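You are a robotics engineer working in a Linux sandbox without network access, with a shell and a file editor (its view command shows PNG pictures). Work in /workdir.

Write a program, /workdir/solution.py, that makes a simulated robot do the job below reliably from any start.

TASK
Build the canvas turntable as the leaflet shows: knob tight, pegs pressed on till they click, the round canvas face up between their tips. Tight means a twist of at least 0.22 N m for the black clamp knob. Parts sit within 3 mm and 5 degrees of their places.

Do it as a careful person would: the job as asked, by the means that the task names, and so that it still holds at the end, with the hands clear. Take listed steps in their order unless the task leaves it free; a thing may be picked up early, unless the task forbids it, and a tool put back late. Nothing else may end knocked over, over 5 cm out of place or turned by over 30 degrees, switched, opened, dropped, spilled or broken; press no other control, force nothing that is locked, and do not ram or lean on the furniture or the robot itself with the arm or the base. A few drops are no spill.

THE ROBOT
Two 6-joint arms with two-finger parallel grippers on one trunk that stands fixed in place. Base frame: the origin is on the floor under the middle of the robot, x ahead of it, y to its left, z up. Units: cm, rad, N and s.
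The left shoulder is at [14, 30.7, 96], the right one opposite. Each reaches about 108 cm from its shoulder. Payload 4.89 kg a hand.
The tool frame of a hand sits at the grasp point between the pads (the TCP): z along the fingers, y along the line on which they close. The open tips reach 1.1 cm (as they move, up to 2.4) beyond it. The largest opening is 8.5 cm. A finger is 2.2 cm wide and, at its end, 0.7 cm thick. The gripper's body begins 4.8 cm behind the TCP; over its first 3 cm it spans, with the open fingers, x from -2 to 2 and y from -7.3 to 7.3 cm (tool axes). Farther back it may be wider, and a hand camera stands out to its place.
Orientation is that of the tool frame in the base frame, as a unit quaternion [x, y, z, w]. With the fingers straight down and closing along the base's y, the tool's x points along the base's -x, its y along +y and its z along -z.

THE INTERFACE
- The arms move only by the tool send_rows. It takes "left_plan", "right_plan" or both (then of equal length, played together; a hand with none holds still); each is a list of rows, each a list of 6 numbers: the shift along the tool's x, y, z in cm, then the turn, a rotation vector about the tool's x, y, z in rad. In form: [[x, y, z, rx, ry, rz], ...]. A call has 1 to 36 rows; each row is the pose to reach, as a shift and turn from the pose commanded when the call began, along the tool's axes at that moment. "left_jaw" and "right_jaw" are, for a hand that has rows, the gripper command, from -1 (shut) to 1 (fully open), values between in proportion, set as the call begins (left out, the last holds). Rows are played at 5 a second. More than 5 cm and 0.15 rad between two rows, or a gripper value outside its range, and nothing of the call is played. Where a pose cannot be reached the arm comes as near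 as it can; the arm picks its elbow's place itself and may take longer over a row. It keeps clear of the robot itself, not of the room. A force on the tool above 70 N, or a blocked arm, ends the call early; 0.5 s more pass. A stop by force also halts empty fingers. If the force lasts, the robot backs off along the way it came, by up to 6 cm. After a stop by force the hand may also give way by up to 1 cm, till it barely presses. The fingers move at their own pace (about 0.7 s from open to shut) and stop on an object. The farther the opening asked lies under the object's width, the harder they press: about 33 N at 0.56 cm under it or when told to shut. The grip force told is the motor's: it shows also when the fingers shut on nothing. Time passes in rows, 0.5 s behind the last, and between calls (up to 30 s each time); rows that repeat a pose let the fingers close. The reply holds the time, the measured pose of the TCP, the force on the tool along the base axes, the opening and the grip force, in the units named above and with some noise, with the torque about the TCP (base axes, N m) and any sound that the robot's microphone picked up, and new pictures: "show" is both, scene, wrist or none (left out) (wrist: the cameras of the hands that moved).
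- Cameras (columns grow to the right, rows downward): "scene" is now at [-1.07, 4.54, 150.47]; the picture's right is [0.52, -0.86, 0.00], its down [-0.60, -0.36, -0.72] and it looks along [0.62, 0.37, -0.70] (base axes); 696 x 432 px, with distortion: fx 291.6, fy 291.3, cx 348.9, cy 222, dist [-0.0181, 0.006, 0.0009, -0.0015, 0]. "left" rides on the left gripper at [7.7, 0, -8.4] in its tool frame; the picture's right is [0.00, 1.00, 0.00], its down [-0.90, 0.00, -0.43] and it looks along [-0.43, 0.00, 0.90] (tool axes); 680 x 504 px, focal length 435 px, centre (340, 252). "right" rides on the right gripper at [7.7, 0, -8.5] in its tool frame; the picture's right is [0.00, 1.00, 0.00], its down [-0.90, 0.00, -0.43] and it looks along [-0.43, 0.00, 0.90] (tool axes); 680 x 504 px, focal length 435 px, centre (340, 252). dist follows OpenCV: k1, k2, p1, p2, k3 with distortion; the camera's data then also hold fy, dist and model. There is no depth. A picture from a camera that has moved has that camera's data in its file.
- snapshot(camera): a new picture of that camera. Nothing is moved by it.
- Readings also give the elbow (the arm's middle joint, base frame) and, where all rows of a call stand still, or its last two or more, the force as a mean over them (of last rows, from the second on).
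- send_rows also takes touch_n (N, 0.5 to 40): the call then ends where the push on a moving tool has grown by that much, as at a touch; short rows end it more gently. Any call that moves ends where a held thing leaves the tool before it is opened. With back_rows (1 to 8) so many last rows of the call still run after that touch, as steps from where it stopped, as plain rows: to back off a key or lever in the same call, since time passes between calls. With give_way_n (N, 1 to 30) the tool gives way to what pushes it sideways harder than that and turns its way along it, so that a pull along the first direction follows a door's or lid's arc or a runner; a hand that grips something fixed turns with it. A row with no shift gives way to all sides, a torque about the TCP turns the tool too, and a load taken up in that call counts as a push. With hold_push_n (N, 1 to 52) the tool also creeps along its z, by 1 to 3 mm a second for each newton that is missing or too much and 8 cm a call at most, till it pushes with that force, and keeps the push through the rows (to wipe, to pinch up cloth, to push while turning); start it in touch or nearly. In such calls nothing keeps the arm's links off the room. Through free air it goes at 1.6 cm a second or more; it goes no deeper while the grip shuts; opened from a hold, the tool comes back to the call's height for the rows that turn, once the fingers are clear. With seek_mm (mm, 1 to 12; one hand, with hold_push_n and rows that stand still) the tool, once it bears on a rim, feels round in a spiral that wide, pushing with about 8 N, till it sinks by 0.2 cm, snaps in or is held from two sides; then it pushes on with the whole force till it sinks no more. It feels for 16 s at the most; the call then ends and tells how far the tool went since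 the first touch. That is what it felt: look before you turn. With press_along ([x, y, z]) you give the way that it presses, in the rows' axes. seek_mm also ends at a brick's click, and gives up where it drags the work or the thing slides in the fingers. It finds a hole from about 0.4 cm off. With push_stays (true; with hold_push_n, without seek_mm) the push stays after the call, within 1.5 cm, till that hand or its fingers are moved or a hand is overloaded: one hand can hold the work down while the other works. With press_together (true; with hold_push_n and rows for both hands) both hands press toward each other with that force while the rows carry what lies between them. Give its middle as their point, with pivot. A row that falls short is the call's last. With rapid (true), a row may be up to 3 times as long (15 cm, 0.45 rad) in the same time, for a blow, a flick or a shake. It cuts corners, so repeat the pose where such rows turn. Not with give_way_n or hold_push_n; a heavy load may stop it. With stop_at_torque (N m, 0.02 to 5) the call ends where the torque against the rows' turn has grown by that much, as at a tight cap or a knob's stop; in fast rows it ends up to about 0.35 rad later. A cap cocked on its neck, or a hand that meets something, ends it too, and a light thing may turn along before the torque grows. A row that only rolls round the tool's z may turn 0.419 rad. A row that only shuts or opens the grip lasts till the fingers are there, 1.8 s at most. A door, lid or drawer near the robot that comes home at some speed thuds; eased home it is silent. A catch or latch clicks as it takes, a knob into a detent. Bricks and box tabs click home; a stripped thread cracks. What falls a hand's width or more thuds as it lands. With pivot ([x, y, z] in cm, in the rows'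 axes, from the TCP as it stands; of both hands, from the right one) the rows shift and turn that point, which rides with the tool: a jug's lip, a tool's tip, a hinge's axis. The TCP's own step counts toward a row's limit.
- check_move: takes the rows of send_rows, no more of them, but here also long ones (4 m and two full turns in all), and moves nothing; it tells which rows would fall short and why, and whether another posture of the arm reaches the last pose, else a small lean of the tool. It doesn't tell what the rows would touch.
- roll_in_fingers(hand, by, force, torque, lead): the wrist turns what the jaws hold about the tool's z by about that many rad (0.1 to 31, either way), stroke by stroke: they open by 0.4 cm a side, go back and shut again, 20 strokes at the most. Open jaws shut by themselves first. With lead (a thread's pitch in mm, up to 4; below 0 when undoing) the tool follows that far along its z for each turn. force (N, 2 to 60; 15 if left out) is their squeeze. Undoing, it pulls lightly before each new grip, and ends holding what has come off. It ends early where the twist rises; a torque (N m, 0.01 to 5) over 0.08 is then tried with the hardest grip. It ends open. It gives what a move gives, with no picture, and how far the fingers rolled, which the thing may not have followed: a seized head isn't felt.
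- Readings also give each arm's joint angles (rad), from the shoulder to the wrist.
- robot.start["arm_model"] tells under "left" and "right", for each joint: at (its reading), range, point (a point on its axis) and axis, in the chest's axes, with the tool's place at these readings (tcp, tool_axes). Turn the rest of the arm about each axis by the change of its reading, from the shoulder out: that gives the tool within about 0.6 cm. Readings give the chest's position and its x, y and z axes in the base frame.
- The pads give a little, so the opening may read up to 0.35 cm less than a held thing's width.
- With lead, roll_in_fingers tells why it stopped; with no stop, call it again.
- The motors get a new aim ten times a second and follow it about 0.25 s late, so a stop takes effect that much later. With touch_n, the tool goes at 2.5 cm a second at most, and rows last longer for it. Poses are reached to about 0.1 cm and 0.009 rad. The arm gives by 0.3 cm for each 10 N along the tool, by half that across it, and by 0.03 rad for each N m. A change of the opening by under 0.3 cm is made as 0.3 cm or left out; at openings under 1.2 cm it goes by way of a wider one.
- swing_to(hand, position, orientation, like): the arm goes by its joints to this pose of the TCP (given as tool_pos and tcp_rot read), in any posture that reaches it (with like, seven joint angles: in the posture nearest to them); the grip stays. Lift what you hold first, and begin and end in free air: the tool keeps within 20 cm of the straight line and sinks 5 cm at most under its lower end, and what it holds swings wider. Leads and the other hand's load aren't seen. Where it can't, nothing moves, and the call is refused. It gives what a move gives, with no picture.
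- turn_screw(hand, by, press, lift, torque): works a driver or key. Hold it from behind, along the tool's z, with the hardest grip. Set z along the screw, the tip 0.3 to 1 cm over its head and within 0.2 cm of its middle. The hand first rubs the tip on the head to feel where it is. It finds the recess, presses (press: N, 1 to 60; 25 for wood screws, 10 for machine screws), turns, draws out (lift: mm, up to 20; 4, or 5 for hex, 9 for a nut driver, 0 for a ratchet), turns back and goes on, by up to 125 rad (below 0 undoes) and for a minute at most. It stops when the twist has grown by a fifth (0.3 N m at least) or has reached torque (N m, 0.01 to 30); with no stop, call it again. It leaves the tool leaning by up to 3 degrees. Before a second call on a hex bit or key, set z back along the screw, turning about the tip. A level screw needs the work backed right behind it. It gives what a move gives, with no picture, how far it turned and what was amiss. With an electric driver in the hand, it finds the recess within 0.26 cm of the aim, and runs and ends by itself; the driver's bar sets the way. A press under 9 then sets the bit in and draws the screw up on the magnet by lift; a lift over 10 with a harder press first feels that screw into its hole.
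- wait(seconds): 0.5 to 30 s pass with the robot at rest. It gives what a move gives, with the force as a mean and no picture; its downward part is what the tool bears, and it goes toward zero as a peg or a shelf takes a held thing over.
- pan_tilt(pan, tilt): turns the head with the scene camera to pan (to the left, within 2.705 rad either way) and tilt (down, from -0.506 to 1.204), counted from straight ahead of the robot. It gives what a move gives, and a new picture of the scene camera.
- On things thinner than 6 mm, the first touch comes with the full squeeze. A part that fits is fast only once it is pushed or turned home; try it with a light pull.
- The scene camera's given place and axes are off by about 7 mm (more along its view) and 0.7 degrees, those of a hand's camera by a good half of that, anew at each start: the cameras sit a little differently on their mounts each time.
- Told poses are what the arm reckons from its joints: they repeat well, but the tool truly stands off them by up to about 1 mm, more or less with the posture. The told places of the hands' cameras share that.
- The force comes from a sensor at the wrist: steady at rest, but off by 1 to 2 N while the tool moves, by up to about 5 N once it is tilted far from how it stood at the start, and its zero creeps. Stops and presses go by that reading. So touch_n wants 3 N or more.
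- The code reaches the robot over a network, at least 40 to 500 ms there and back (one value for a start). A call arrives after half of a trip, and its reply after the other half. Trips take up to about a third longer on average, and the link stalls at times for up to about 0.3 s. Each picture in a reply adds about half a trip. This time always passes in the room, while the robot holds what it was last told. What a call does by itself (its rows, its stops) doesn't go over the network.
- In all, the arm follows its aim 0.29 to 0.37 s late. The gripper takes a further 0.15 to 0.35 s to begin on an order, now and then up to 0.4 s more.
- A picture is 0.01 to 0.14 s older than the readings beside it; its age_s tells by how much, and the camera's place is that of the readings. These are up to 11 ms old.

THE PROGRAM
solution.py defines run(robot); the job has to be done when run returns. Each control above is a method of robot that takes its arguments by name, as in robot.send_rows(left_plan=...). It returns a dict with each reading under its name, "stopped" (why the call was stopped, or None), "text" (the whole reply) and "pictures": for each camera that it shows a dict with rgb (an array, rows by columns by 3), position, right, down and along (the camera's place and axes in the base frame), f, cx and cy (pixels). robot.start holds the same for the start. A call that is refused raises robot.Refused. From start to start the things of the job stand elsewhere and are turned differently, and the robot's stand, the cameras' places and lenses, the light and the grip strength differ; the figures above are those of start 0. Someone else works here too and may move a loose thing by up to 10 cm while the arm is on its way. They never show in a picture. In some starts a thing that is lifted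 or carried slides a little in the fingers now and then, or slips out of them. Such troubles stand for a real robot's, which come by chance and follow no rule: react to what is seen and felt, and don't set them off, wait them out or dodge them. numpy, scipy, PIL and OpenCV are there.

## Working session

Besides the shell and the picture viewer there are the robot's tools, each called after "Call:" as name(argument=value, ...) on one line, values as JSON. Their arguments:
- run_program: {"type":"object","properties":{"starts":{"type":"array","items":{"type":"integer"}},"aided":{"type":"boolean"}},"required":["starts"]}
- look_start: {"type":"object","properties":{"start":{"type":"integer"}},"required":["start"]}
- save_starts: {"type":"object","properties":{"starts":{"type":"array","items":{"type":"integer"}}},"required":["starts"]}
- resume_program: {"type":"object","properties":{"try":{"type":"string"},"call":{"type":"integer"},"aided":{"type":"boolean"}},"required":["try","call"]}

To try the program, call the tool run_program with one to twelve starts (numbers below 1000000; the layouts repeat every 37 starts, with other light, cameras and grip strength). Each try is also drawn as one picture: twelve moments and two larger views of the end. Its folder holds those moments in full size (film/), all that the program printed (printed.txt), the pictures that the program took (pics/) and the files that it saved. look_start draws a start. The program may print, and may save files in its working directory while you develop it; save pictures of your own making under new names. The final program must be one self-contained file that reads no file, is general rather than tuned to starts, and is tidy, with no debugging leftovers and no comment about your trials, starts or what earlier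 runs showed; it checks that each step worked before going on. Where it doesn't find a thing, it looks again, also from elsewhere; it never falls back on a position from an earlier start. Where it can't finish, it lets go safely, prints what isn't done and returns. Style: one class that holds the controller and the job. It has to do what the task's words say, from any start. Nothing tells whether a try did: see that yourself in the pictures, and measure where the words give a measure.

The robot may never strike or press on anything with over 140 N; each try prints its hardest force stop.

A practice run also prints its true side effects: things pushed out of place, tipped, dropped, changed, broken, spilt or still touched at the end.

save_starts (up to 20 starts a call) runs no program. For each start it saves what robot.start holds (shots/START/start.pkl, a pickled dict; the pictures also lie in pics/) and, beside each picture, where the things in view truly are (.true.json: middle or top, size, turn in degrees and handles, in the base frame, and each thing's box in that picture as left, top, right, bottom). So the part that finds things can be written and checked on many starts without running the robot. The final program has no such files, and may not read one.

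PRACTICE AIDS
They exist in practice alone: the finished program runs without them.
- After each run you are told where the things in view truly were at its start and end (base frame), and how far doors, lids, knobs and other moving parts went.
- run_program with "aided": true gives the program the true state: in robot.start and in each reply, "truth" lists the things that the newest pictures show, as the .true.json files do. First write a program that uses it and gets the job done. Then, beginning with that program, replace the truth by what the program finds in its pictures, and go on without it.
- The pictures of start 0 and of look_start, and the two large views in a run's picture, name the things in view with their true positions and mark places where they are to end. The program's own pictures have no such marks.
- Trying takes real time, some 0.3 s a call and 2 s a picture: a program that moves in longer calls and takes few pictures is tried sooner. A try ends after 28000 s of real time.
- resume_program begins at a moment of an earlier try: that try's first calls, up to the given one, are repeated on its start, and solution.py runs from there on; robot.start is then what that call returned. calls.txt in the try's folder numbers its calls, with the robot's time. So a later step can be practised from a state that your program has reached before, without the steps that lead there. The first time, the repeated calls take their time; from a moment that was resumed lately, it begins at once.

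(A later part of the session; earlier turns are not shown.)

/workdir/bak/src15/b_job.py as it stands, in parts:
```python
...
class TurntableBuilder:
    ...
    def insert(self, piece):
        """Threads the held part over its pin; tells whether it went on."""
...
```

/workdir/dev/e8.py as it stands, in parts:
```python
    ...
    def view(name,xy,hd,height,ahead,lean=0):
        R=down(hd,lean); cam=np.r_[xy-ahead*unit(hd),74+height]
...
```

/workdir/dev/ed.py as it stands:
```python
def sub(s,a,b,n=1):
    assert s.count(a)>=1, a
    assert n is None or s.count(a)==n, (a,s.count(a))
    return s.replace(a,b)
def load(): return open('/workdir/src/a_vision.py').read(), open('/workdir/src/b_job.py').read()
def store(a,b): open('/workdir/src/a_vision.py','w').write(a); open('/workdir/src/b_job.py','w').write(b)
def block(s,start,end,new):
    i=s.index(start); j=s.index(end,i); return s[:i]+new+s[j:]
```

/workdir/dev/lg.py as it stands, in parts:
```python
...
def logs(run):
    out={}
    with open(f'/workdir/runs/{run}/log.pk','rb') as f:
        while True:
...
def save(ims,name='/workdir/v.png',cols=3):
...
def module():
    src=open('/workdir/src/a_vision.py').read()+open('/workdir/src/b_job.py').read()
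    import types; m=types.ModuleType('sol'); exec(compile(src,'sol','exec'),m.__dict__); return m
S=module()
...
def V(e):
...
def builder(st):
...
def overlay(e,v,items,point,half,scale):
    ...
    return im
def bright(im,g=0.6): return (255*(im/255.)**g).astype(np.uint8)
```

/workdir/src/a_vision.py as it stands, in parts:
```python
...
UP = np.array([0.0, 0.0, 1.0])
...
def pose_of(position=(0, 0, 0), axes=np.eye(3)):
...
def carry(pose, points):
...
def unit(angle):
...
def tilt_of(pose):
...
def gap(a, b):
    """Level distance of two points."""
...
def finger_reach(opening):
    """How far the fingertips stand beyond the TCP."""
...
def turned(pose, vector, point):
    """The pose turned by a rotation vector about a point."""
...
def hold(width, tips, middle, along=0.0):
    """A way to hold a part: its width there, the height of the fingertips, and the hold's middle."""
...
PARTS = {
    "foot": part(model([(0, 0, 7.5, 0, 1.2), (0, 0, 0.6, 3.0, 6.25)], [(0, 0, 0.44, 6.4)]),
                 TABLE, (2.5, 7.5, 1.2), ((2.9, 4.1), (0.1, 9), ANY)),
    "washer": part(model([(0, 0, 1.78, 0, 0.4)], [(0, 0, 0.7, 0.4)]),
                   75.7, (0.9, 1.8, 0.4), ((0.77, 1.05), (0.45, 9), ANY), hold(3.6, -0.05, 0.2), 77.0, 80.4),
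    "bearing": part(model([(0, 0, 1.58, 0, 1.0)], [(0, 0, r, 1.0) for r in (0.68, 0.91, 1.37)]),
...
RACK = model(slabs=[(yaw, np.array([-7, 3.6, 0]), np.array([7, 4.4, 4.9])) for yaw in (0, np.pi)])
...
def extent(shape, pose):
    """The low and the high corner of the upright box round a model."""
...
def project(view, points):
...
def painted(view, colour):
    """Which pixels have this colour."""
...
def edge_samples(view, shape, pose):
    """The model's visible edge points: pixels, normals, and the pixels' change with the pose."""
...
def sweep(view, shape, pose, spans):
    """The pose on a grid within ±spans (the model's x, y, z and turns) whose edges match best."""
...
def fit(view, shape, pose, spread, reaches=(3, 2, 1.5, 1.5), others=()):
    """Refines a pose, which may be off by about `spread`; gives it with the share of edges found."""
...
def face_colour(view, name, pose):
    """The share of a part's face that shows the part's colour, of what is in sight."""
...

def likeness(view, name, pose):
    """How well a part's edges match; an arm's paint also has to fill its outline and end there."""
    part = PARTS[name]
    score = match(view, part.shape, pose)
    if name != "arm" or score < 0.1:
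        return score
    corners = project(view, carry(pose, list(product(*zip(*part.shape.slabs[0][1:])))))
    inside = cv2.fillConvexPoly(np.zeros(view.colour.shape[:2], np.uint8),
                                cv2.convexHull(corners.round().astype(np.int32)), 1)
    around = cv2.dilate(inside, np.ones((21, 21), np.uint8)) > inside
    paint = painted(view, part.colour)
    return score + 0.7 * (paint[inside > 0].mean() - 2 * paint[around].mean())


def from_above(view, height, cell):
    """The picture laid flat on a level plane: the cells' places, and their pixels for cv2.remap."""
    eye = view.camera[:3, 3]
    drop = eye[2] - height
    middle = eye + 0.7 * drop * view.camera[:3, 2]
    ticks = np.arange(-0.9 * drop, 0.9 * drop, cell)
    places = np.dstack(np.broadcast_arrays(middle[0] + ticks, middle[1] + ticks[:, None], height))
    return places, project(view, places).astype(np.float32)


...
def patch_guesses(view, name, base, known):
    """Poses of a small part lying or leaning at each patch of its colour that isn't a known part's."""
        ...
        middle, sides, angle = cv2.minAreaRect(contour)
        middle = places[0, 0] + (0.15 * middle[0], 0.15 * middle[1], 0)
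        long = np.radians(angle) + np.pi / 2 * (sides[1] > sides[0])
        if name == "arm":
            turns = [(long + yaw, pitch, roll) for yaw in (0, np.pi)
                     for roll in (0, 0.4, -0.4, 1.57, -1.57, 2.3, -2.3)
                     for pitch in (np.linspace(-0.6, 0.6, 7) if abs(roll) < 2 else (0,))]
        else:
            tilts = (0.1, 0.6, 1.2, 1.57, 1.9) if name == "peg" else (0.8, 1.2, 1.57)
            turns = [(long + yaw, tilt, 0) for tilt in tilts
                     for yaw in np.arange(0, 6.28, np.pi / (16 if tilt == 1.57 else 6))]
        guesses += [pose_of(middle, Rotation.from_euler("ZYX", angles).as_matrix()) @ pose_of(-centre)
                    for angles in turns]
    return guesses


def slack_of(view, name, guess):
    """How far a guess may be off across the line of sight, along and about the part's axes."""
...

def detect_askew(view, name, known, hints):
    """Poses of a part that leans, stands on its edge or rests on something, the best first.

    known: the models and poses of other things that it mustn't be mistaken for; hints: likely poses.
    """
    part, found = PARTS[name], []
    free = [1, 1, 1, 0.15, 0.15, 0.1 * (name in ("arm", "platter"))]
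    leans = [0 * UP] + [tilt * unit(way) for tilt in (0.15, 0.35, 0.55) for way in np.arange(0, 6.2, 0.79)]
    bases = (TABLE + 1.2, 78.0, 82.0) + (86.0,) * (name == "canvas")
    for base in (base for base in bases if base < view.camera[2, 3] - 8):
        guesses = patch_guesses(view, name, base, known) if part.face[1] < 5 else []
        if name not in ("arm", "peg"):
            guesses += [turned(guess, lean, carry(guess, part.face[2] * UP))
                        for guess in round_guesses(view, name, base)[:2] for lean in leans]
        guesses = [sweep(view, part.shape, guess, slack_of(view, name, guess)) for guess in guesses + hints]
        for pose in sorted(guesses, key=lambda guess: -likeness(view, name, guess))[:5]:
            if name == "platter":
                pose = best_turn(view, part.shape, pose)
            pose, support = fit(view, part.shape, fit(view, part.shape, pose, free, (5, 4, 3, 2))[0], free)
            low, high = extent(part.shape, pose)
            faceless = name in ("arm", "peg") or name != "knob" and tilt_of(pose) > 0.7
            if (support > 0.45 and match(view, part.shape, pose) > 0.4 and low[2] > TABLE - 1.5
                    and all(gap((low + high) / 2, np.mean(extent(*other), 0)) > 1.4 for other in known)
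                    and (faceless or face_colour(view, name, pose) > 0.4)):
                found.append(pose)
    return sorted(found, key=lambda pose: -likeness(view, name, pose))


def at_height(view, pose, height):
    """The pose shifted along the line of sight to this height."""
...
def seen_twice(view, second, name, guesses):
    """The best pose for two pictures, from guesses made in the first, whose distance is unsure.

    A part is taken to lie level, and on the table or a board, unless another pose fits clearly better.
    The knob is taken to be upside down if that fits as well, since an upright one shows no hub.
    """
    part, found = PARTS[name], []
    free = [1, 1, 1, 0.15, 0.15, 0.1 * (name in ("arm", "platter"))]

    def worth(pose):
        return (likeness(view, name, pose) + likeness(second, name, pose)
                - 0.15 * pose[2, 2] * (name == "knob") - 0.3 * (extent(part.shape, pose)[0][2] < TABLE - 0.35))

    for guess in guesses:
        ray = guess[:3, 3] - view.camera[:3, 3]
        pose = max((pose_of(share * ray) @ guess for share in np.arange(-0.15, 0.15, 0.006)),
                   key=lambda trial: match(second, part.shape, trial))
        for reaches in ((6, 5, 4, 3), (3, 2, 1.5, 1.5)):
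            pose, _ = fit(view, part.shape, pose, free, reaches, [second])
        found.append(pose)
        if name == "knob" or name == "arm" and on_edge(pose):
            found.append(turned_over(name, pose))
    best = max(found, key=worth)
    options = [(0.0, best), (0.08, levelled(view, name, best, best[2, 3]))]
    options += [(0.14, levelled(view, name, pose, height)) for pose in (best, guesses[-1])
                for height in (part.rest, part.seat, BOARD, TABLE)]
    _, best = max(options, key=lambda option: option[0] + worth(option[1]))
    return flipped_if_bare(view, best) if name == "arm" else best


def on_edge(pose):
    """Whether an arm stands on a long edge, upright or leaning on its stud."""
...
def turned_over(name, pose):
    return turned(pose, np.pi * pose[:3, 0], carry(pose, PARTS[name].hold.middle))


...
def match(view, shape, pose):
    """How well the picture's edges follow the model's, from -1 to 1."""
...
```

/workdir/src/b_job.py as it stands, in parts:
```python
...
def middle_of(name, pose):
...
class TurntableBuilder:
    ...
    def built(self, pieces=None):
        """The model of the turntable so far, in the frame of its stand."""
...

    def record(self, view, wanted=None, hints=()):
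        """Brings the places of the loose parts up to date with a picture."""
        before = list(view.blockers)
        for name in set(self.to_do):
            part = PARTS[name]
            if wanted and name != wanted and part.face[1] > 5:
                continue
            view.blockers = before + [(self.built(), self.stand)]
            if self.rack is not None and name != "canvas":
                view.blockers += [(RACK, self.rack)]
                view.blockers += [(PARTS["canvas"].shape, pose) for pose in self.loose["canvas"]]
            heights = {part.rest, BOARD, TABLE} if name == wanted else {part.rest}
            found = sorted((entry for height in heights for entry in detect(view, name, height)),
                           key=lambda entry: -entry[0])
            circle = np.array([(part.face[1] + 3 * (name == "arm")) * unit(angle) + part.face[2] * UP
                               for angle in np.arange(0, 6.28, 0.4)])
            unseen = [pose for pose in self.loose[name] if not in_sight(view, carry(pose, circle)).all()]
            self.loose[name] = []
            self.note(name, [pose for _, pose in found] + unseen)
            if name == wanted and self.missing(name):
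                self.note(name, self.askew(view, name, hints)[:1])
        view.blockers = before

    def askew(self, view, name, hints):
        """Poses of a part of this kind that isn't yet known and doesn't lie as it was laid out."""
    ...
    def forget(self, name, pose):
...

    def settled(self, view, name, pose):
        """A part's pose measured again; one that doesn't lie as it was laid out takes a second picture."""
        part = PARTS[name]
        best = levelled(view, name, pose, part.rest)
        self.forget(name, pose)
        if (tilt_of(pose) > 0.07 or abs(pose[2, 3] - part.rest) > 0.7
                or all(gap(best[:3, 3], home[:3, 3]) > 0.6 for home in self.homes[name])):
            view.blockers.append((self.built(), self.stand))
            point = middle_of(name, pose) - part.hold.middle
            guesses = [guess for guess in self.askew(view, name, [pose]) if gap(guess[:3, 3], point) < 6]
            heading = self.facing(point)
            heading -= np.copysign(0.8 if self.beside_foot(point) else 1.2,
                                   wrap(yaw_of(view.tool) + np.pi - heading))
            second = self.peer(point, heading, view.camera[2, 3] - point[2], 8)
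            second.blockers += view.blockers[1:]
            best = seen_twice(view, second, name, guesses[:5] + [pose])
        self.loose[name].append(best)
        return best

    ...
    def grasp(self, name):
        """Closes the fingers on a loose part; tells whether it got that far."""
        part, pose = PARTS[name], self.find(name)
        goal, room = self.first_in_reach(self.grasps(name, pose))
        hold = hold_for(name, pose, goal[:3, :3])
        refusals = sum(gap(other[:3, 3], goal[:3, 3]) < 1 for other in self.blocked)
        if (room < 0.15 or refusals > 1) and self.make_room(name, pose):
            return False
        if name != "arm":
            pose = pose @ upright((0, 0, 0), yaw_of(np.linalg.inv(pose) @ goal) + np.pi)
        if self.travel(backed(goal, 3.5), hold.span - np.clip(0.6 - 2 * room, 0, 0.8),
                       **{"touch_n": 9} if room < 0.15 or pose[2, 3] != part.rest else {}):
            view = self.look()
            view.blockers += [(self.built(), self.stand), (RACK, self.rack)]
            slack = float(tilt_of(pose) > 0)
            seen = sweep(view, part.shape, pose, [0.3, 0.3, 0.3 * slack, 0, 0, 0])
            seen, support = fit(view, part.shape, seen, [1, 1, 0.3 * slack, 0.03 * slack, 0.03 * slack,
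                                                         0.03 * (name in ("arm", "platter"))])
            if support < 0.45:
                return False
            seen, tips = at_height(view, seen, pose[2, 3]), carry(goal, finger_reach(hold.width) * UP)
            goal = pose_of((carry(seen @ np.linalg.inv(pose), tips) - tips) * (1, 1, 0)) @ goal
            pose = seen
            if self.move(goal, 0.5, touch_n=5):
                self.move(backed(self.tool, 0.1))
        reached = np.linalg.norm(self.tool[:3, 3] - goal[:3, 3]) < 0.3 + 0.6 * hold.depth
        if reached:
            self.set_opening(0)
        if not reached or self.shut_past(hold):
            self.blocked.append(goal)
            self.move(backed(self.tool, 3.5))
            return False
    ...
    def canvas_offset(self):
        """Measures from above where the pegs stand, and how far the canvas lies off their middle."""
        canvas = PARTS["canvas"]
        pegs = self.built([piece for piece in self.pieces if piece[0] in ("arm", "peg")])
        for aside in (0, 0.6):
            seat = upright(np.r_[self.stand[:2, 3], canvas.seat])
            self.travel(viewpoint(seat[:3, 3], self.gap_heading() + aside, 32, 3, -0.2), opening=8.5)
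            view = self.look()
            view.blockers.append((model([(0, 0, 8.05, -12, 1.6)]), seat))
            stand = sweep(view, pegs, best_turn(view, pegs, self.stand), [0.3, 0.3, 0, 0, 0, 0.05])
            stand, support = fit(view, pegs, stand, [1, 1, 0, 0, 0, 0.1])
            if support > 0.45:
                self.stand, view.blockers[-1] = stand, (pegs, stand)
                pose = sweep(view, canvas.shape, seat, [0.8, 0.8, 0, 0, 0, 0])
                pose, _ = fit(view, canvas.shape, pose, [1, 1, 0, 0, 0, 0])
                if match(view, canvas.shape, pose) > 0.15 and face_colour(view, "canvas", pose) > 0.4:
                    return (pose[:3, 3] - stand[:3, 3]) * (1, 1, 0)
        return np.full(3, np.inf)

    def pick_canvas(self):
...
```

View /workdir/v.png

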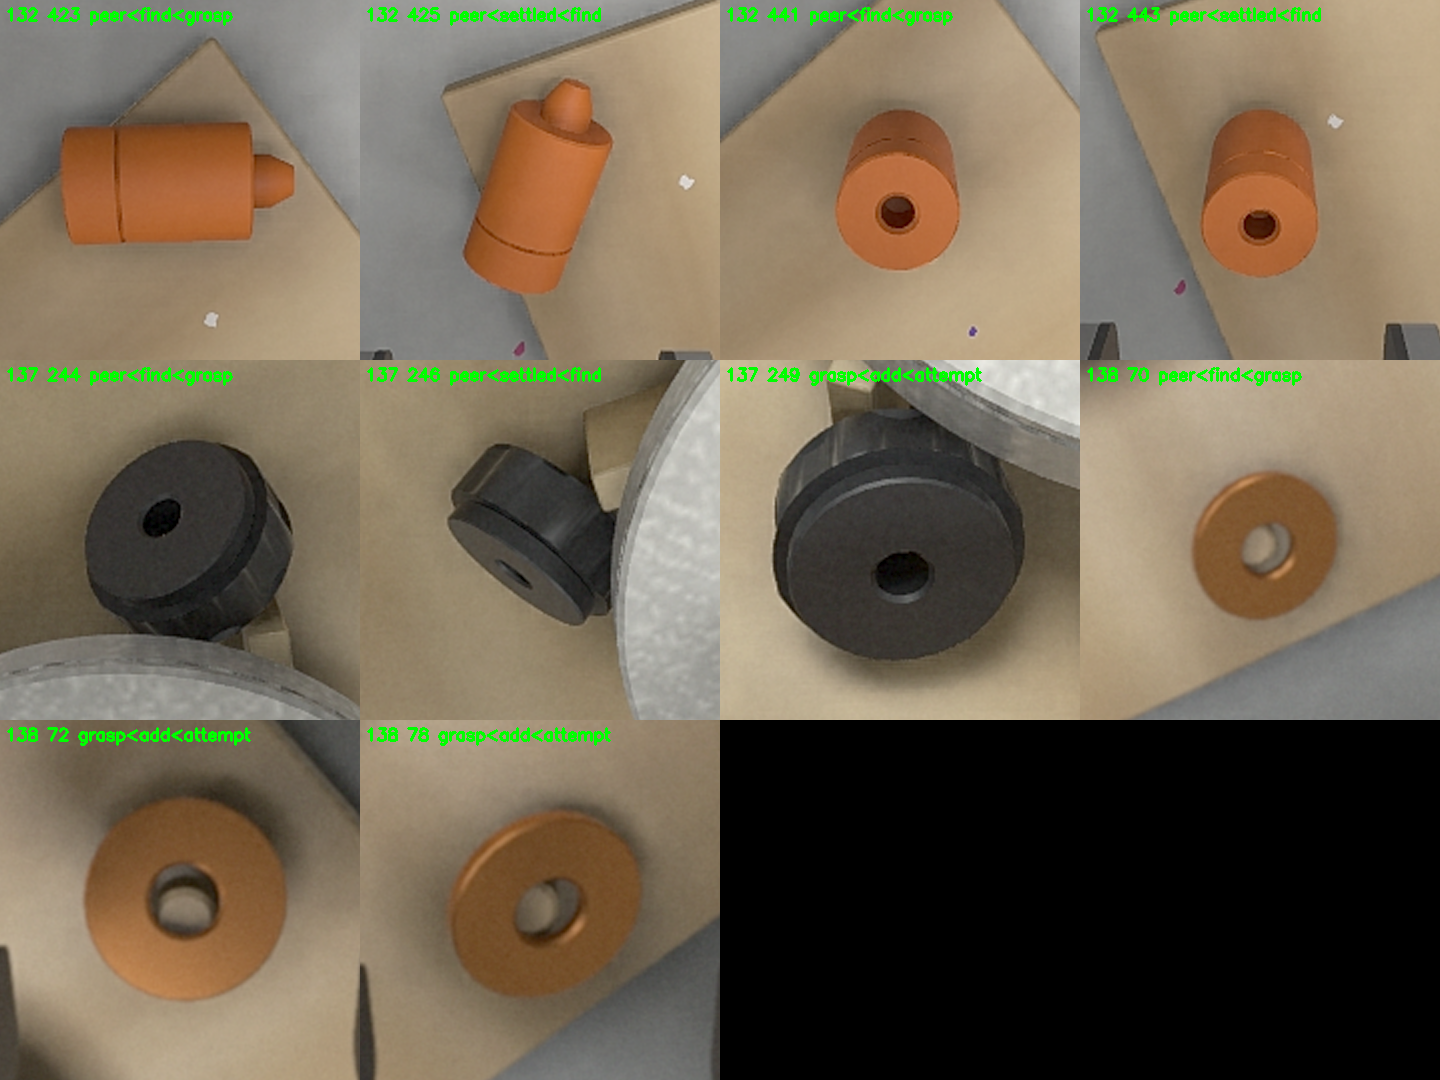

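```bash
cd /workdir/dev; cat > e46.py <<'E'
from ed import *
a,b=load()
a=block(a,'def likeness(','def from_above(','''def likeness(view, name, pose):
    """How well a part's edges match; paint also has to fill a peg's tip, or an arm's outline and end there."""
    part = PARTS[name]
    score = match(view, part.shape, pose)
    if name not in ("arm", "peg") or score < 0.1:
        return score
    paint = painted(view, part.colour)
    if name == "peg":
        tip = project(view, carry(pose, np.outer((4.1, 4.3, 4.5), UP))).astype(np.float32)
        return score + 0.2 * (cv2.remap(paint.astype(np.float32), tip[None], None, cv2.INTER_LINEAR).mean() - 1)
    corners = project(view, carry(pose, list(product(*zip(*part.shape.slabs[0][1:])))))
    inside = cv2.fillConvexPoly(np.zeros(paint.shape, np.uint8),
                                cv2.convexHull(corners.round().astype(np.int32)), 1)
    around = cv2.dilate(inside, np.ones((21, 21), np.uint8)) > inside
    return score + 0.7 * (paint[inside > 0].mean() - 2 * paint[around].mean())


''')
a=sub(a,'''        if name == "knob" or name == "arm" and on_edge(pose):
''','''        if name == "knob" or name == "arm" and on_edge(pose) or name == "peg" and tilt_of(pose) > 1:
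''')
a=sub(a,'''    return turned(pose, np.pi * pose[:3, 0], carry(pose, PARTS[name].hold.middle))
''','''    """The pose in which the part's body lies in the same place, the other way up."""
    return turned(pose, np.pi * pose[:3, 0], carry(pose, {"arm": 0.4, "knob": 1.18, "peg": 1.85}[name] * UP))
''')
b=sub(b,'''    def record(self, view, wanted=None, hints=()):
''','''    def screens(self, name):
        """The models and poses of the big things that may hide a loose part of this kind."""
        things = [(self.built(), self.stand)]
        if self.rack is not None and name != "canvas":
            things += [(RACK, self.rack)] + [(PARTS["canvas"].shape, pose) for pose in self.loose["canvas"]]
        return things

    def record(self, view, wanted=None, hints=()):
''')
b=sub(b,'''            view.blockers = before + [(self.built(), self.stand)]
            if self.rack is not None and name != "canvas":
                view.blockers += [(RACK, self.rack)]
                view.blockers += [(PARTS["canvas"].shape, pose) for pose in self.loose["canvas"]]
''','''            view.blockers = before + self.screens(name)
''')
b=sub(b,'''        if (tilt_of(pose) > 0.07 or abs(pose[2, 3] - part.rest) > 0.7
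                or all(gap(best[:3, 3], home[:3, 3]) > 0.6 for home in self.homes[name])):
            view.blockers.append((self.built(), self.stand))
''','''        if (tilt_of(pose) > 0.07 or abs(pose[2, 3] - part.rest) > 0.7 or self.refusals(best)
                or all(gap(best[:3, 3], home[:3, 3]) > 0.6 for home in self.homes[name])):
            view.blockers += self.screens(name)
''')
b=sub(b,'''    def settled(self, view, name, pose):
''','''    def refusals(self, pose):
        """How often a grasp at about this place has failed."""
        return sum(gap(carry(tool, 2 * UP), pose[:3, 3]) < 1.5 for tool in self.blocked)

    def settled(self, view, name, pose):
''')
b=sub(b,'''        refusals = sum(gap(other[:3, 3], goal[:3, 3]) < 1 for other in self.blocked)
''','''        refusals = self.refusals(goal @ pose_of(2 * UP))
''')
b=sub(b,'''            view.blockers += [(self.built(), self.stand), (RACK, self.rack)]
''','''            view.blockers += self.screens(name)
''')
b=sub(b,'''            if support < 0.45:
                return False
            seen, tips = at_height(view, seen, pose[2, 3]), carry(goal, finger_reach(hold.width) * UP)
            goal = pose_of((carry(seen @ np.linalg.inv(pose), tips) - tips) * (1, 1, 0)) @ goal
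            pose = seen
''','''            if support > 0.45:
                seen, tips = at_height(view, seen, pose[2, 3]), carry(goal, finger_reach(hold.width) * UP)
                goal = pose_of((carry(seen @ np.linalg.inv(pose), tips) - tips) * (1, 1, 0)) @ goal
                pose = seen
            elif refusals < 2:
                self.blocked.append(goal)
                return False
''')
store(a,b)
E
python3 e46.py; cd ..; cat > dev/t51.py <<'E'
import sys; sys.path.insert(0,'/workdir/dev')
from lg import *
import time
def show(p): return f"{p[:3,3]} up {p[:3,2]} tilt {np.degrees(S.tilt_of(p)):.0f}"
def case(run,n,name):
    L=logs(run); e1=L[n]; e2=L[min(k for k in L if k>n)]; assert 'settled' in e2['where']
    b=builder(e1['state']); v=V(e1); pose=min(b.loose[name],key=b.turn_of)
    b.forget(name,pose); b.record(v,name,[pose])
    p=min(b.loose[name],key=lambda q:S.gap(q[:3,3],pose[:3,3]))
    b.peer=lambda *a,**k: V(e2)
    t=time.time(); r=b.settled(v,name,p)
    tr=[(x['centre'],x['yaw'],x['tilt']) for x in (e2['truth'] or []) if x['name'].endswith(' '+name)]
    tr=min(tr,key=lambda x:np.linalg.norm(np.array(x[0])-r[:3,3])) if tr else None
    print(run,n,name,show(r),'mid',S.carry(r,np.mean(S.extent(S.PARTS[name].shape,np.eye(4)),0)),tr,round(time.time()-t,1))
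if __name__=='__main__':
    case('036_start132',423,'peg')
    for n in (244,253,262): case('036_start137',n,'knob')
E
python3 dev/t51.py; grep -n "find (\|grasp (" runs/036_start136/trace.txt | sed -n 8,16p | cut -c1-150;  grep "follow" runs/036_start136/trace.txt | tail -1
```

```text
036_start132 423 peg [66.71 26.44 76.15] up [-0.02  1.   -0.03] tilt 92 mid [66.67 28.28 76.09] ([66.6, 28.7, 76.1], -178.0, 90) 4.0
036_start137 244 knob [79.25 30.37 77.57] up [ 0.1   0.11 -0.99] tilt 171 mid [79.34 30.47 76.68] ([79.3, 30.2, 77.1], -15.0, 124) 5.8
036_start137 253 knob [79.35 30.46 76.88] up [ 0.14  0.   -0.99] tilt 172 mid [79.48 30.46 75.99] ([79.3, 30.2, 77.1], -15.0, 124) 7.2
036_start137 262 knob [79.12 30.44 78.2 ] up [ 0.15  0.01 -0.99] tilt 171 mid [79.26 30.45 77.31] ([79.3, 30.2, 77.1], -15.0, 124) 6.4
114:    grasp (platter) -> True sup [0.42 0.32 0.81 0.78] 
136:    find (arm) -> P[44.37 57.23 75.7 ] yaw49.2 tilt0.0 sup [0.   0.   0.   0.83] ([44.9, 58.0, 76.6], 49.0, 0)
141:    grasp (arm) -> True sup [0.   0.   0.83 0.94] 
163:    find (arm) -> P[41.46 62.12 75.7 ] yaw-130.8 tilt0.0 sup [0.   0.   0.   0.86] ([40.8, 61.5, 76.6], -131.0, 0)
168:    grasp (arm) -> True sup [0.   0.   0.86 0.92] 
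186:    find (arm) -> P[53.05 52.83 75.08] yaw-125.6 tilt89.8 sup [0.29 0.14 0.35 0.48] ([52.4, 52.2, 75.1], -125.0, 90)
193:    grasp (arm) -> False sup [0.14 0.35 0.48 0.77] 
202:    find (arm) -> P[53.73 52.34 75.  ] yaw-125.5 tilt89.9 sup [0.32 0.24 0.28 0.29] ([52.4, 52.2, 75.1], -125.0, 90)
209:    grasp (arm) -> False sup [0.24 0.28 0.29 0.95] 
    follow (~) -> True sup [0.72] P[61.55 45.99 74.  ] yaw6.8 tilt0.0 true [([61.5, 46.1, 77.2], -43.0, 0)] [([61.5, 46.0, 81.4], -38.0, 0)]
```

```bash
cd /workdir; python3 - <<'E'
import re
p='src/a_vision.py'; s=open(p).read()
old='''            tilts = (0.1, 0.6, 1.2, 1.57, 1.9) if name == "peg" else (0.8, 1.2, 1.57)
'''
new='''            tilts = {"peg": (0.1, 0.6, 1.2, 1.57, 1.9),
                     "knob": (0.8, 1.2, 1.57, 1.95, 2.35)}.get(name, (0.8, 1.2, 1.57))
'''
assert old in s; open(p,'w').write(s.replace(old,new))
E
cat > dev/t52.py <<'E'
import sys; sys.path.insert(0,'/workdir/dev')
from t51 import *
L=logs('036_start137'); ims=[]
for n in (244,253):
    e1=L[n]; e2=L[min(k for k in L if k>n)]
    b=builder(e1['state']); v=V(e1); v2=V(e2); v.blockers+=b.screens('knob'); v2.blockers+=b.screens('knob')
    pose=b.loose['knob'][0]; b.loose['knob']=[]
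    g=b.askew(v,'knob',[pose])
    for p in g[:6]: print(show(p), round(S.likeness(v,'knob',p),2))
    r=S.seen_twice(v,v2,'knob',g[:5]+[pose]); print('->',show(r),S.likeness(v,'knob',r),S.likeness(v2,'knob',r))
    sh=S.PARTS['knob'].shape
    ims+=[bright(overlay(e1,v,[(sh,r)],(79.3,30.2,77.1),90,2)),bright(overlay(e2,v2,[(sh,r)],(79.3,30.2,77.1),90,2))]
save(ims,cols=4)
E
python3 dev/t52.py
```

```text
[79.48 30.62 75.46] up [-0.11 -0.12  0.99] tilt 9 0.71
[79.45 30.61 75.56] up [-0.1  -0.12  0.99] tilt 9 0.69
[79.48 30.64 75.34] up [-0.11 -0.12  0.99] tilt 9 0.67
[79.76 30.47 75.97] up [-0.27 -0.05  0.96] tilt 16 0.63
[79.65 30.95 75.52] up [-0.23 -0.33  0.92] tilt 24 0.63
[79.28 30.39 77.49] up [-0.21 -0.04  0.98] tilt 12 0.46
-> [79.24 30.39 77.49] up [ 0.1   0.12 -0.99] tilt 171 0.4024007573364951 0.2057073983641946
[79.52 30.49 75.5 ] up [-0.13 -0.03  0.99] tilt 8 0.63
[79.52 30.49 75.51] up [-0.13 -0.03  0.99] tilt 8 0.63
[79.52 30.49 75.51] up [-0.13 -0.03  0.99] tilt 8 0.63
[79.84 31.   75.92] up [-0.39 -0.38  0.84] tilt 33 0.63
[79.52 30.49 75.5 ] up [-0.13 -0.03  0.99] tilt 8 0.62
[78.89 30.41 78.24] up [ 0.43  0.02 -0.9 ] tilt 154 0.51
-> [79.   30.37 77.94] up [ 0.37  0.05 -0.93] tilt 158 0.46175841727386097 0.31305455524010883
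```

View /workdir/v.png

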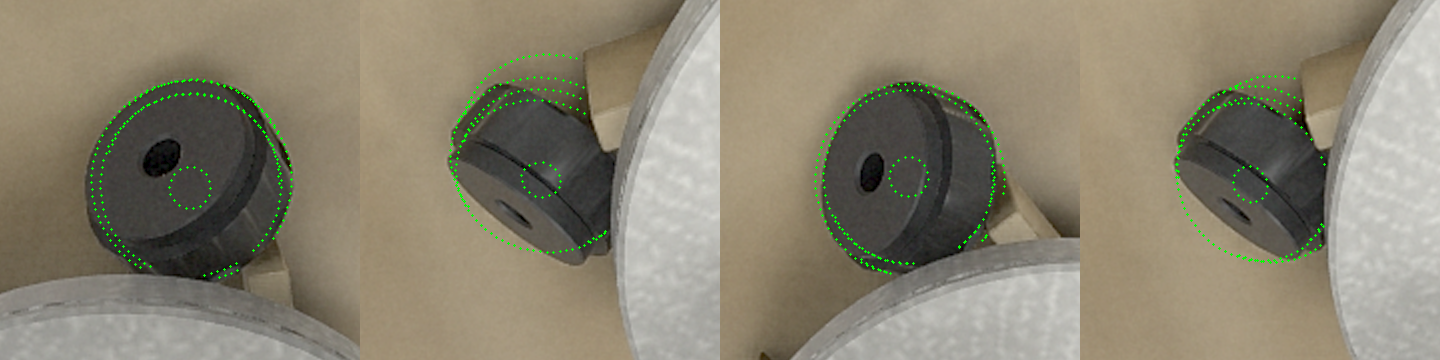

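```bash
cd /workdir; cat > dev/t53.py <<'E'
import sys; sys.path.insert(0,'/workdir/dev')
from t51 import *
from scipy.spatial.transform import Rotation as R
L=logs('036_start137'); ims=[]; sh=S.PARTS['knob'].shape
for n in (244,253):
    e1=L[n]; e2=L[min(k for k in L if k>n)]
    b=builder(e1['state']); v=V(e1); v2=V(e2); v.blockers+=b.screens('knob'); v2.blockers+=b.screens('knob')
    out=[]
    for yaw in np.arange(0,6.28,0.2):
        p=S.pose_of((79.3,30.2,77.1),R.from_euler('ZY',(yaw,np.radians(124))).as_matrix())@S.pose_of((0,0,-0.9))
        for re in ((6,5,4,3),(3,2,1.5,1.5)): p,s=S.fit(v,sh,p,[1,1,1,.15,.15,0],re,[v2])
        out.append((S.likeness(v,'knob',p)+S.likeness(v2,'knob',p),s,p))
    _,s,r=max(out,key=lambda x:x[0]); print(show(r),s,S.likeness(v,'knob',r),S.likeness(v2,'knob',r), S.face_colour(v,'knob',r))
    ims+=[bright(overlay(e1,v,[(sh,r)],(79.3,30.2,77.1),90,2)),bright(overlay(e2,v2,[(sh,r)],(79.3,30.2,77.1),90,2))]
    for base in (75.2,78.0):
        g=S.patch_guesses(v,'knob',base,[]); print(len(g),{tuple(S.carry(x,(0,0,.9)).round(1)) for x in g})
save(ims,cols=4)
E
python3 dev/t53.py
```

```text
[78.98 29.5  77.6 ] up [ 0.32  0.77 -0.55] tilt 123 0.5848857084395365 0.6433394331181288 0.5751973364202922 0.9841269841269841
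80 {(np.float64(80.0), np.float64(30.8), np.float64(76.2))}
80 {(np.float64(79.3), np.float64(30.4), np.float64(79.0))}
[79.   29.51 77.63] up [ 0.32  0.77 -0.55] tilt 123 0.587167943661735 0.6290438168244101 0.5585063303852305 1.0
160 {(np.float64(88.4), np.float64(14.0), np.float64(76.2)), (np.float64(80.0), np.float64(30.7), np.float64(76.2))}
160 {(np.float64(79.1), np.float64(30.5), np.float64(79.0)), (np.float64(79.1), np.float64(30.6), np.float64(79.0)), (np.float64(86.4), np.float64(16.2), np.float64(79.0))}
```

View /workdir/v.png

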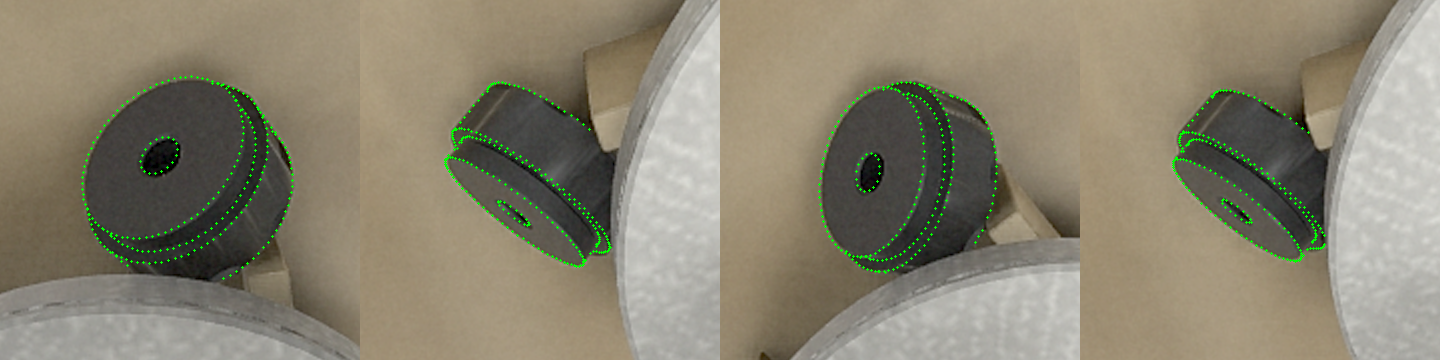

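```bash
cd /workdir; cat > dev/t54.py <<'E'
import sys,glob,os,pickle; sys.path.insert(0,'/workdir/dev')
from lg import *
cases=[]
for d in sorted(glob.glob('/workdir/runs/0[23]*')):
    if not os.path.exists(d+'/log.pk') or os.path.basename(d)[:3]<'024': continue
    try: L=logs(os.path.basename(d))
    except Exception as ex: print(d,ex); continue
    ks=sorted(L); seen=[]
    for k0,k in zip(ks,ks[1:]):
        e1,e2=L[k0],L[k]
        if not e2['where'].startswith('peer<settled') or not e2['truth']: continue
        name=e1['state']['to_do'][0]
        if name in ('canvas','platter') or not e1['state']['loose'][name]: continue
        b=builder(e1['state']); pose=min(b.loose[name],key=b.turn_of)
        tr=[x for x in e2['truth'] if x['name'].endswith(' '+name)]
        if not tr: continue
        tr=min(tr,key=lambda x:S.gap(x['centre'],pose[:3,3]))
        if S.gap(tr['centre'],pose[:3,3])>4 or any(np.linalg.norm(np.array(tr['centre'])-c)<0.5 for c in seen): continue
        seen.append(np.array(tr['centre']))
        cases.append((os.path.basename(d),k0,name,e1,e2,tr))
print(len(cases), sum(c[5]['tilt']>3 for c in cases))
pickle.dump(cases,open('/tmp/cases.pk','wb'))
E
time python3 dev/t54.py
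```

```text
102 48
real	0m5.508s
user	0m1.910s
sys	0m2.074s
```

```bash
cd /workdir; cat > dev/t55.py <<'E'
import os; os.environ['OMP_NUM_THREADS']='1'; os.environ['OPENBLAS_NUM_THREADS']='1'
import sys,pickle,time,copy; sys.path.insert(0,'/workdir/dev')
import lg; from lg import *
cv2.setNumThreads(1)
src=sys.argv[1]; import types
m=types.ModuleType('sol'); exec(compile(open(src+'/a_vision.py').read()+open(src+'/b_job.py').read(),'sol','exec'),m.__dict__); lg.S=S=m
HALF={'washer':(0,0,.2),'bearing':(0,0,.5),'arm':(0.9,0,0.85),'ring':(0,0,.6),'knob':(0,0,.9),'peg':(0,0,2.35)}
res={}
for run,n,name,e1,e2,tr in pickle.load(open('/tmp/cases.pk','rb')):
    if tr['tilt']<=3 and len(sys.argv)<4 and n%3: continue
    b=builder(copy.deepcopy(e1['state'])); v=V(e1); pose=min(b.loose[name],key=b.turn_of)
    t=time.time(); b.forget(name,pose); b.record(v,name,[pose])
    c=[q for q in b.loose[name] if S.gap(S.middle_of(name,q),S.middle_of(name,pose))<3]
    if not c: res[run,n]=(name,tr['tilt'],None); continue
    b.peer=lambda *a,**k: V(e2)
    r=b.settled(v,name,c[0]); tilt=np.degrees(S.tilt_of(r)); dt=abs(tilt-tr['tilt'])
    if name in('washer','bearing','ring'): dt=min(dt,abs(180-tilt-tr['tilt']))
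    res[run,n]=(name,tr['tilt'],round(tilt),round(dt),round(np.linalg.norm(S.carry(r,HALF[name])-tr['centre']),1),round(time.time()-t))
    pickle.dump(res,open(sys.argv[2],'wb'))
bad={k:v for k,v in res.items() if v[2] is None or v[3]>12 or v[4]>0.9}
print(len(res),'bad',len(bad),'mean time',np.mean([v[5] for v in res.values() if v[2] is not None]))
for k,v in bad.items(): print(k,v)
E
rm -rf /tmp/srcA; cp -r src /tmp/srcA
cd dev; cat > e47.py <<'E'
from ed import *
a,b=load()
a=sub(a,'''def detect_askew(''','''def likeliest(view, name, poses, count):
    """So many of the poses that the picture bears out best, leaving out those much like a better one."""
    kept = []
    for pose in sorted(poses, key=lambda pose: -likeness(view, name, pose)):
        if all(pose[:3, 2] @ other[:3, 2] < 0.96 or gap(pose[:3, 3], other[:3, 3]) > 1 for other in kept):
            kept.append(pose)
        if len(kept) == count:
            break
    return kept


def detect_askew(''')
a=sub(a,'''sorted(guesses, key=lambda guess: -likeness(view, name, guess))[:5]:''','''likeliest(view, name, guesses, 7):''')
a=sub(a,'''    return sorted(found, key=lambda pose: -likeness(view, name, pose))
''','''    return likeliest(view, name, found, 12)
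''')
b=sub(b,'guesses[:5] + [pose]','guesses[:7] + [pose]')
store(a,b)
E
python3 e47.py; cd ..; (timeout 560 python3 dev/t55.py bak/src35 /tmp/r35.pk > /tmp/o35.txt 2>&1 &) ; timeout 560 python3 dev/t55.py src /tmp/rB.pk > /tmp/oB.txt 2>&1; cat /tmp/o35.txt /tmp/oB.txt
```

```text
64 bad 5 mean time 6.796875
('028_start103', 85) ('washer', 73, 89, 16, np.float64(0.7), 4)
('036_start132', 441) ('peg', 180, 0, 180, np.float64(0.9), 5)
('036_start136', 125) ('arm', 90, 90, 0, np.float64(1.0), 16)
('036_start137', 244) ('knob', 124, 156, 32, np.float64(0.2), 11)
('036_start138', 36) ('washer', 164, 0, 16, np.float64(0.2), 3)
64 bad 4 mean time 8.140625
('036_start132', 441) ('peg', 180, 1, 179, np.float64(0.9), 7)
('036_start136', 125) ('arm', 90, 90, 0, np.float64(1.0), 16)
('036_start137', 244) ('knob', 124, 30, 94, np.float64(0.5), 16)
('036_start138', 36) ('washer', 164, 0, 16, np.float64(0.2), 3)
```

```bash
cd /workdir; cat > dev/t56.py <<'E'
import sys; sys.path.insert(0,'/workdir/dev')
from t51 import *
L=logs('036_start137'); sh=S.PARTS['knob'].shape
for n in (244,253):
    e1=L[n]; e2=L[min(k for k in L if k>n)]
    b=builder(e1['state']); v=V(e1); v2=V(e2); v.blockers+=b.screens('knob'); v2.blockers+=b.screens('knob')
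    pose=b.loose['knob'][0]; b.loose['knob']=[]
    for p in b.askew(v,'knob',[pose]): print(show(p), round(S.likeness(v,'knob',p),2))
    for base in (75.2,78):
        g=[S.sweep(v,sh,x,S.slack_of(v,'knob',x)) for x in S.patch_guesses(v,'knob',base,[])]
        g.sort(key=lambda p:-p[:3,2]@(0.32,0.77,-0.55)); print(base,[(p[:3,2].round(2),p[:3,3].round(1),round(S.likeness(v,'knob',p),2)) for p in g[:3]], sorted([round(S.likeness(v,'knob',p),2) for p in g])[-8:])
E
python3 dev/t56.py
```

```text
[79.48 30.64 75.34] up [-0.11 -0.12  0.99] tilt 9 0.67
[79.68 31.15 76.27] up [-0.32 -0.73  0.6 ] tilt 53 0.66
[79.7 31.  76.3] up [-0.33 -0.44  0.84] tilt 33 0.64
[79.91 30.48 75.75] up [-0.39 -0.04  0.92] tilt 23 0.63
[79.47 29.92 75.95] up [-0.14  0.22  0.96] tilt 15 0.57
[78.65 29.82 79.58] up [ 0.37  0.51 -0.78] tilt 141 0.44
75.2 [(array([ 0.36,  0.62, -0.7 ]), array([79.2, 29.9, 76.3]), np.float64(0.41)), (array([ 0.46,  0.8 , -0.37]), array([78.9, 29.4, 76.9]), np.float64(0.38)), (array([ 0.  ,  0.71, -0.7 ]), array([79.1, 29.7, 76.4]), np.float64(0.32))] [np.float64(0.39), np.float64(0.41), np.float64(0.41), np.float64(0.41), np.float64(0.43), np.float64(0.43), np.float64(0.44), np.float64(0.46)]
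78 [(array([ 0.36,  0.62, -0.7 ]), array([78.7, 29.7, 79.4]), np.float64(0.38)), (array([ 0.46,  0.8 , -0.37]), array([78.5, 28.8, 79.7]), np.float64(0.26)), (array([ 0.  ,  0.71, -0.7 ]), array([79. , 29.6, 79.5]), np.float64(0.29))] [np.float64(0.31), np.float64(0.32), np.float64(0.32), np.float64(0.33), np.float64(0.35), np.float64(0.35), np.float64(0.36), np.float64(0.38)]
[79.77 31.03 76.37] up [-0.39 -0.41  0.83] tilt 34 0.65
[79.52 30.49 75.5 ] up [-0.13 -0.03  0.99] tilt 8 0.62
[80.05 30.47 75.87] up [-0.54 -0.13  0.83] tilt 34 0.58
[79.33 29.68 75.9 ] up [0.07 0.65 0.76] tilt 41 0.55
[79.71 30.08 75.55] up [-0.26  0.25  0.93] tilt 21 0.55
[79.2  30.75 75.71] up [ 0.2  -0.28  0.94] tilt 20 0.52
[78.89 30.41 78.24] up [ 0.43  0.02 -0.9 ] tilt 154 0.51
[83.04 18.   84.71] up [-0.56  0.4  -0.72] tilt 136 0.49
75.2 [(array([ 0.36,  0.62, -0.7 ]), array([88.1, 13.4, 78.4]), np.float64(0.07)), (array([ 0.36,  0.62, -0.7 ]), array([79.3, 29.4, 76. ]), np.float64(0.37)), (array([ 0.46,  0.8 , -0.37]), array([87.1, 14.1, 76.4]), np.float64(-0.05))] [np.float64(0.37), np.float64(0.37), np.float64(0.39), np.float64(0.4), np.float64(0.4), np.float64(0.41), np.float64(0.44), np.float64(0.44)]
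78 [(array([ 0.36,  0.62, -0.7 ]), array([85.9, 15.4, 81.1]), np.float64(-0.0)), (array([ 0.36,  0.62, -0.7 ]), array([78.5, 30. , 79.5]), np.float64(0.4)), (array([ 0.46,  0.8 , -0.37]), array([85.5, 16. , 79.3]), np.float64(-0.08))] [np.float64(0.35), np.float64(0.36), np.float64(0.37), np.float64(0.37), np.float64(0.37), np.float64(0.38), np.float64(0.4), np.float64(0.4)]
```

```bash
cd /workdir/dev; cat > e48.py <<'E'
from ed import *
a,b=load()
a=block(a,'''    for guess in guesses:
        ray = guess[:3, 3] - view.camera[:3, 3]
''','''    options = [(0.0, best), (0.08''','''    def refined(pose):
        for reaches in ((6, 5, 4, 3), (3, 2, 1.5, 1.5)):
            pose, _ = fit(view, part.shape, pose, free, reaches, [second])
        return pose

    for guess in guesses:
        ray = guess[:3, 3] - view.camera[:3, 3]
        pose = refined(max((pose_of(share * ray) @ guess for share in np.arange(-0.15, 0.15, 0.006)),
                           key=lambda trial: match(second, part.shape, trial)))
        found.append(pose)
        if name == "knob" or name == "arm" and on_edge(pose) or name == "peg" and tilt_of(pose) > 1:
            found += [turned_over(name, pose), refined(turned_over(name, pose))]
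    best = max(found, key=worth)
    if name == "knob" and worth(best) < 0.9:
        best = max([best] + [refined(turned(best, tilt * unit(way), carry(best, part.hold.middle)))
                             for tilt in (0.5, 1.0, 2.1, 2.6) for way in np.arange(0, 6.2, 0.52)], key=worth)
''')
store(a,b)
E
python3 e48.py; cd ..; sed -n '/^def seen_twice/,/^def on_edge/p' src/a_vision.py; python3 dev/t51.py
```

```text
def seen_twice(view, second, name, guesses):
    """The best pose for two pictures, from guesses made in the first, whose distance is unsure.

    A part is taken to lie level, and on the table or a board, unless another pose fits clearly better.
    The knob is taken to be upside down if that fits as well, since an upright one shows no hub.
    """
    part, found = PARTS[name], []
    free = [1, 1, 1, 0.15, 0.15, 0.1 * (name in ("arm", "platter"))]

    def worth(pose):
        return (likeness(view, name, pose) + likeness(second, name, pose)
                - 0.15 * pose[2, 2] * (name == "knob") - 0.3 * (extent(part.shape, pose)[0][2] < TABLE - 0.35))

    def refined(pose):
        for reaches in ((6, 5, 4, 3), (3, 2, 1.5, 1.5)):
            pose, _ = fit(view, part.shape, pose, free, reaches, [second])
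        return pose

    for guess in guesses:
        ray = guess[:3, 3] - view.camera[:3, 3]
        pose = refined(max((pose_of(share * ray) @ guess for share in np.arange(-0.15, 0.15, 0.006)),
                           key=lambda trial: match(second, part.shape, trial)))
        found.append(pose)
        if name == "knob" or name == "arm" and on_edge(pose) or name == "peg" and tilt_of(pose) > 1:
            found += [turned_over(name, pose), refined(turned_over(name, pose))]
    best = max(found, key=worth)
    if name == "knob" and worth(best) < 0.9:
        best = max([best] + [refined(turned(best, tilt * unit(way), carry(best, part.hold.middle)))
                             for tilt in (0.5, 1.0, 2.1, 2.6) for way in np.arange(0, 6.2, 0.52)], key=worth)
    options = [(0.0, best), (0.08, levelled(view, name, best, best[2, 3]))]
    options += [(0.14, levelled(view, name, pose, height)) for pose in (best, guesses[-1])
                for height in (part.rest, part.seat, BOARD, TABLE)]
    _, best = max(options, key=lambda option: option[0] + worth(option[1]))
    return flipped_if_bare(view, best) if name == "arm" else best


def on_edge(pose):
036_start132 423 peg [66.71 26.43 76.16] up [-0.02  1.   -0.04] tilt 92 mid [66.67 28.28 76.09] ([66.6, 28.7, 76.1], -178.0, 90) 5.4
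036_start137 244 knob [78.96 29.5  77.59] up [ 0.33  0.77 -0.55] tilt 123 mid [79.26 30.19 77.1 ] ([79.3, 30.2, 77.1], -15.0, 124) 9.8
036_start137 253 knob [79.06 30.29 78.14] up [ 0.26  0.19 -0.95] tilt 161 mid [79.3  30.46 77.29] ([79.3, 30.2, 77.1], -15.0, 124) 11.1
036_start137 262 knob [83.05 20.7  83.12] up [ 0.5  -0.5   0.71] tilt 45 mid [83.5  20.25 83.76] ([79.3, 30.2, 77.1], -15.0, 124) 13.3
```

```bash
cd /workdir; sed -i 's/if name == "knob" and worth(best) < 0.9:/if name == "knob" and worth(best) < 1.1:/' src/a_vision.py; cat > dev/t57.py <<'E'
import sys; sys.path.insert(0,'/workdir/dev')
from t51 import *
L=logs('036_start137'); sh=S.PARTS['knob'].shape; ims=[]
case('036_start137',253,'knob')
for n in (262,):
    e1=L[n]; b=builder(e1['state']); v=V(e1); v.blockers+=b.screens('knob')
    pose=b.loose['knob'][0]; b.loose['knob']=[]
    g=b.askew(v,'knob',[pose])
    for p in g: print(show(p), round(S.likeness(v,'knob',p),2), len(S.edge_samples(v,sh,p)[0]), S.face_colour(v,'knob',p))
    im=bright(rgb(e1))
    for p in S.edge_samples(v,sh,g[0])[0]: cv2.circle(im,tuple(int(x) for x in p),1,(0,255,0),-1)
    ims.append(im)
save(ims)
E
python3 dev/t57.py
```

```text
036_start137 253 knob [79.06 30.29 78.14] up [ 0.26  0.19 -0.95] tilt 161 mid [79.3  30.46 77.29] ([79.3, 30.2, 77.1], -15.0, 124) 14.2
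[84.68 19.3  84.41] up [-0.54  0.46 -0.71] tilt 135 0.69 109 0.9206349206349206
[79.74 31.08 76.45] up [-0.4  -0.42  0.82] tilt 35 0.65 101 1.0
[79.46 30.5  75.25] up [0.01 0.01 1.  ] tilt 1 0.61 101 1.0
[80.04 30.47 75.8 ] up [-0.55 -0.11  0.83] tilt 34 0.59 101 1.0
[79.65 29.98 75.97] up [-0.28  0.34  0.9 ] tilt 26 0.57 109 0.9841269841269841
[80.   30.17 76.39] up [-0.58  0.31  0.75] tilt 42 0.55 112 1.0
[79.44 29.71 76.3 ] up [-0.08  0.68  0.73] tilt 43 0.55 141 1.0
[79.   30.3  78.42] up [ 0.31  0.28 -0.91] tilt 155 0.52 196 1.0
[79.47 30.89 77.14] up [-0.37 -0.67  0.65] tilt 50 0.52 150 0.9523809523809523
```

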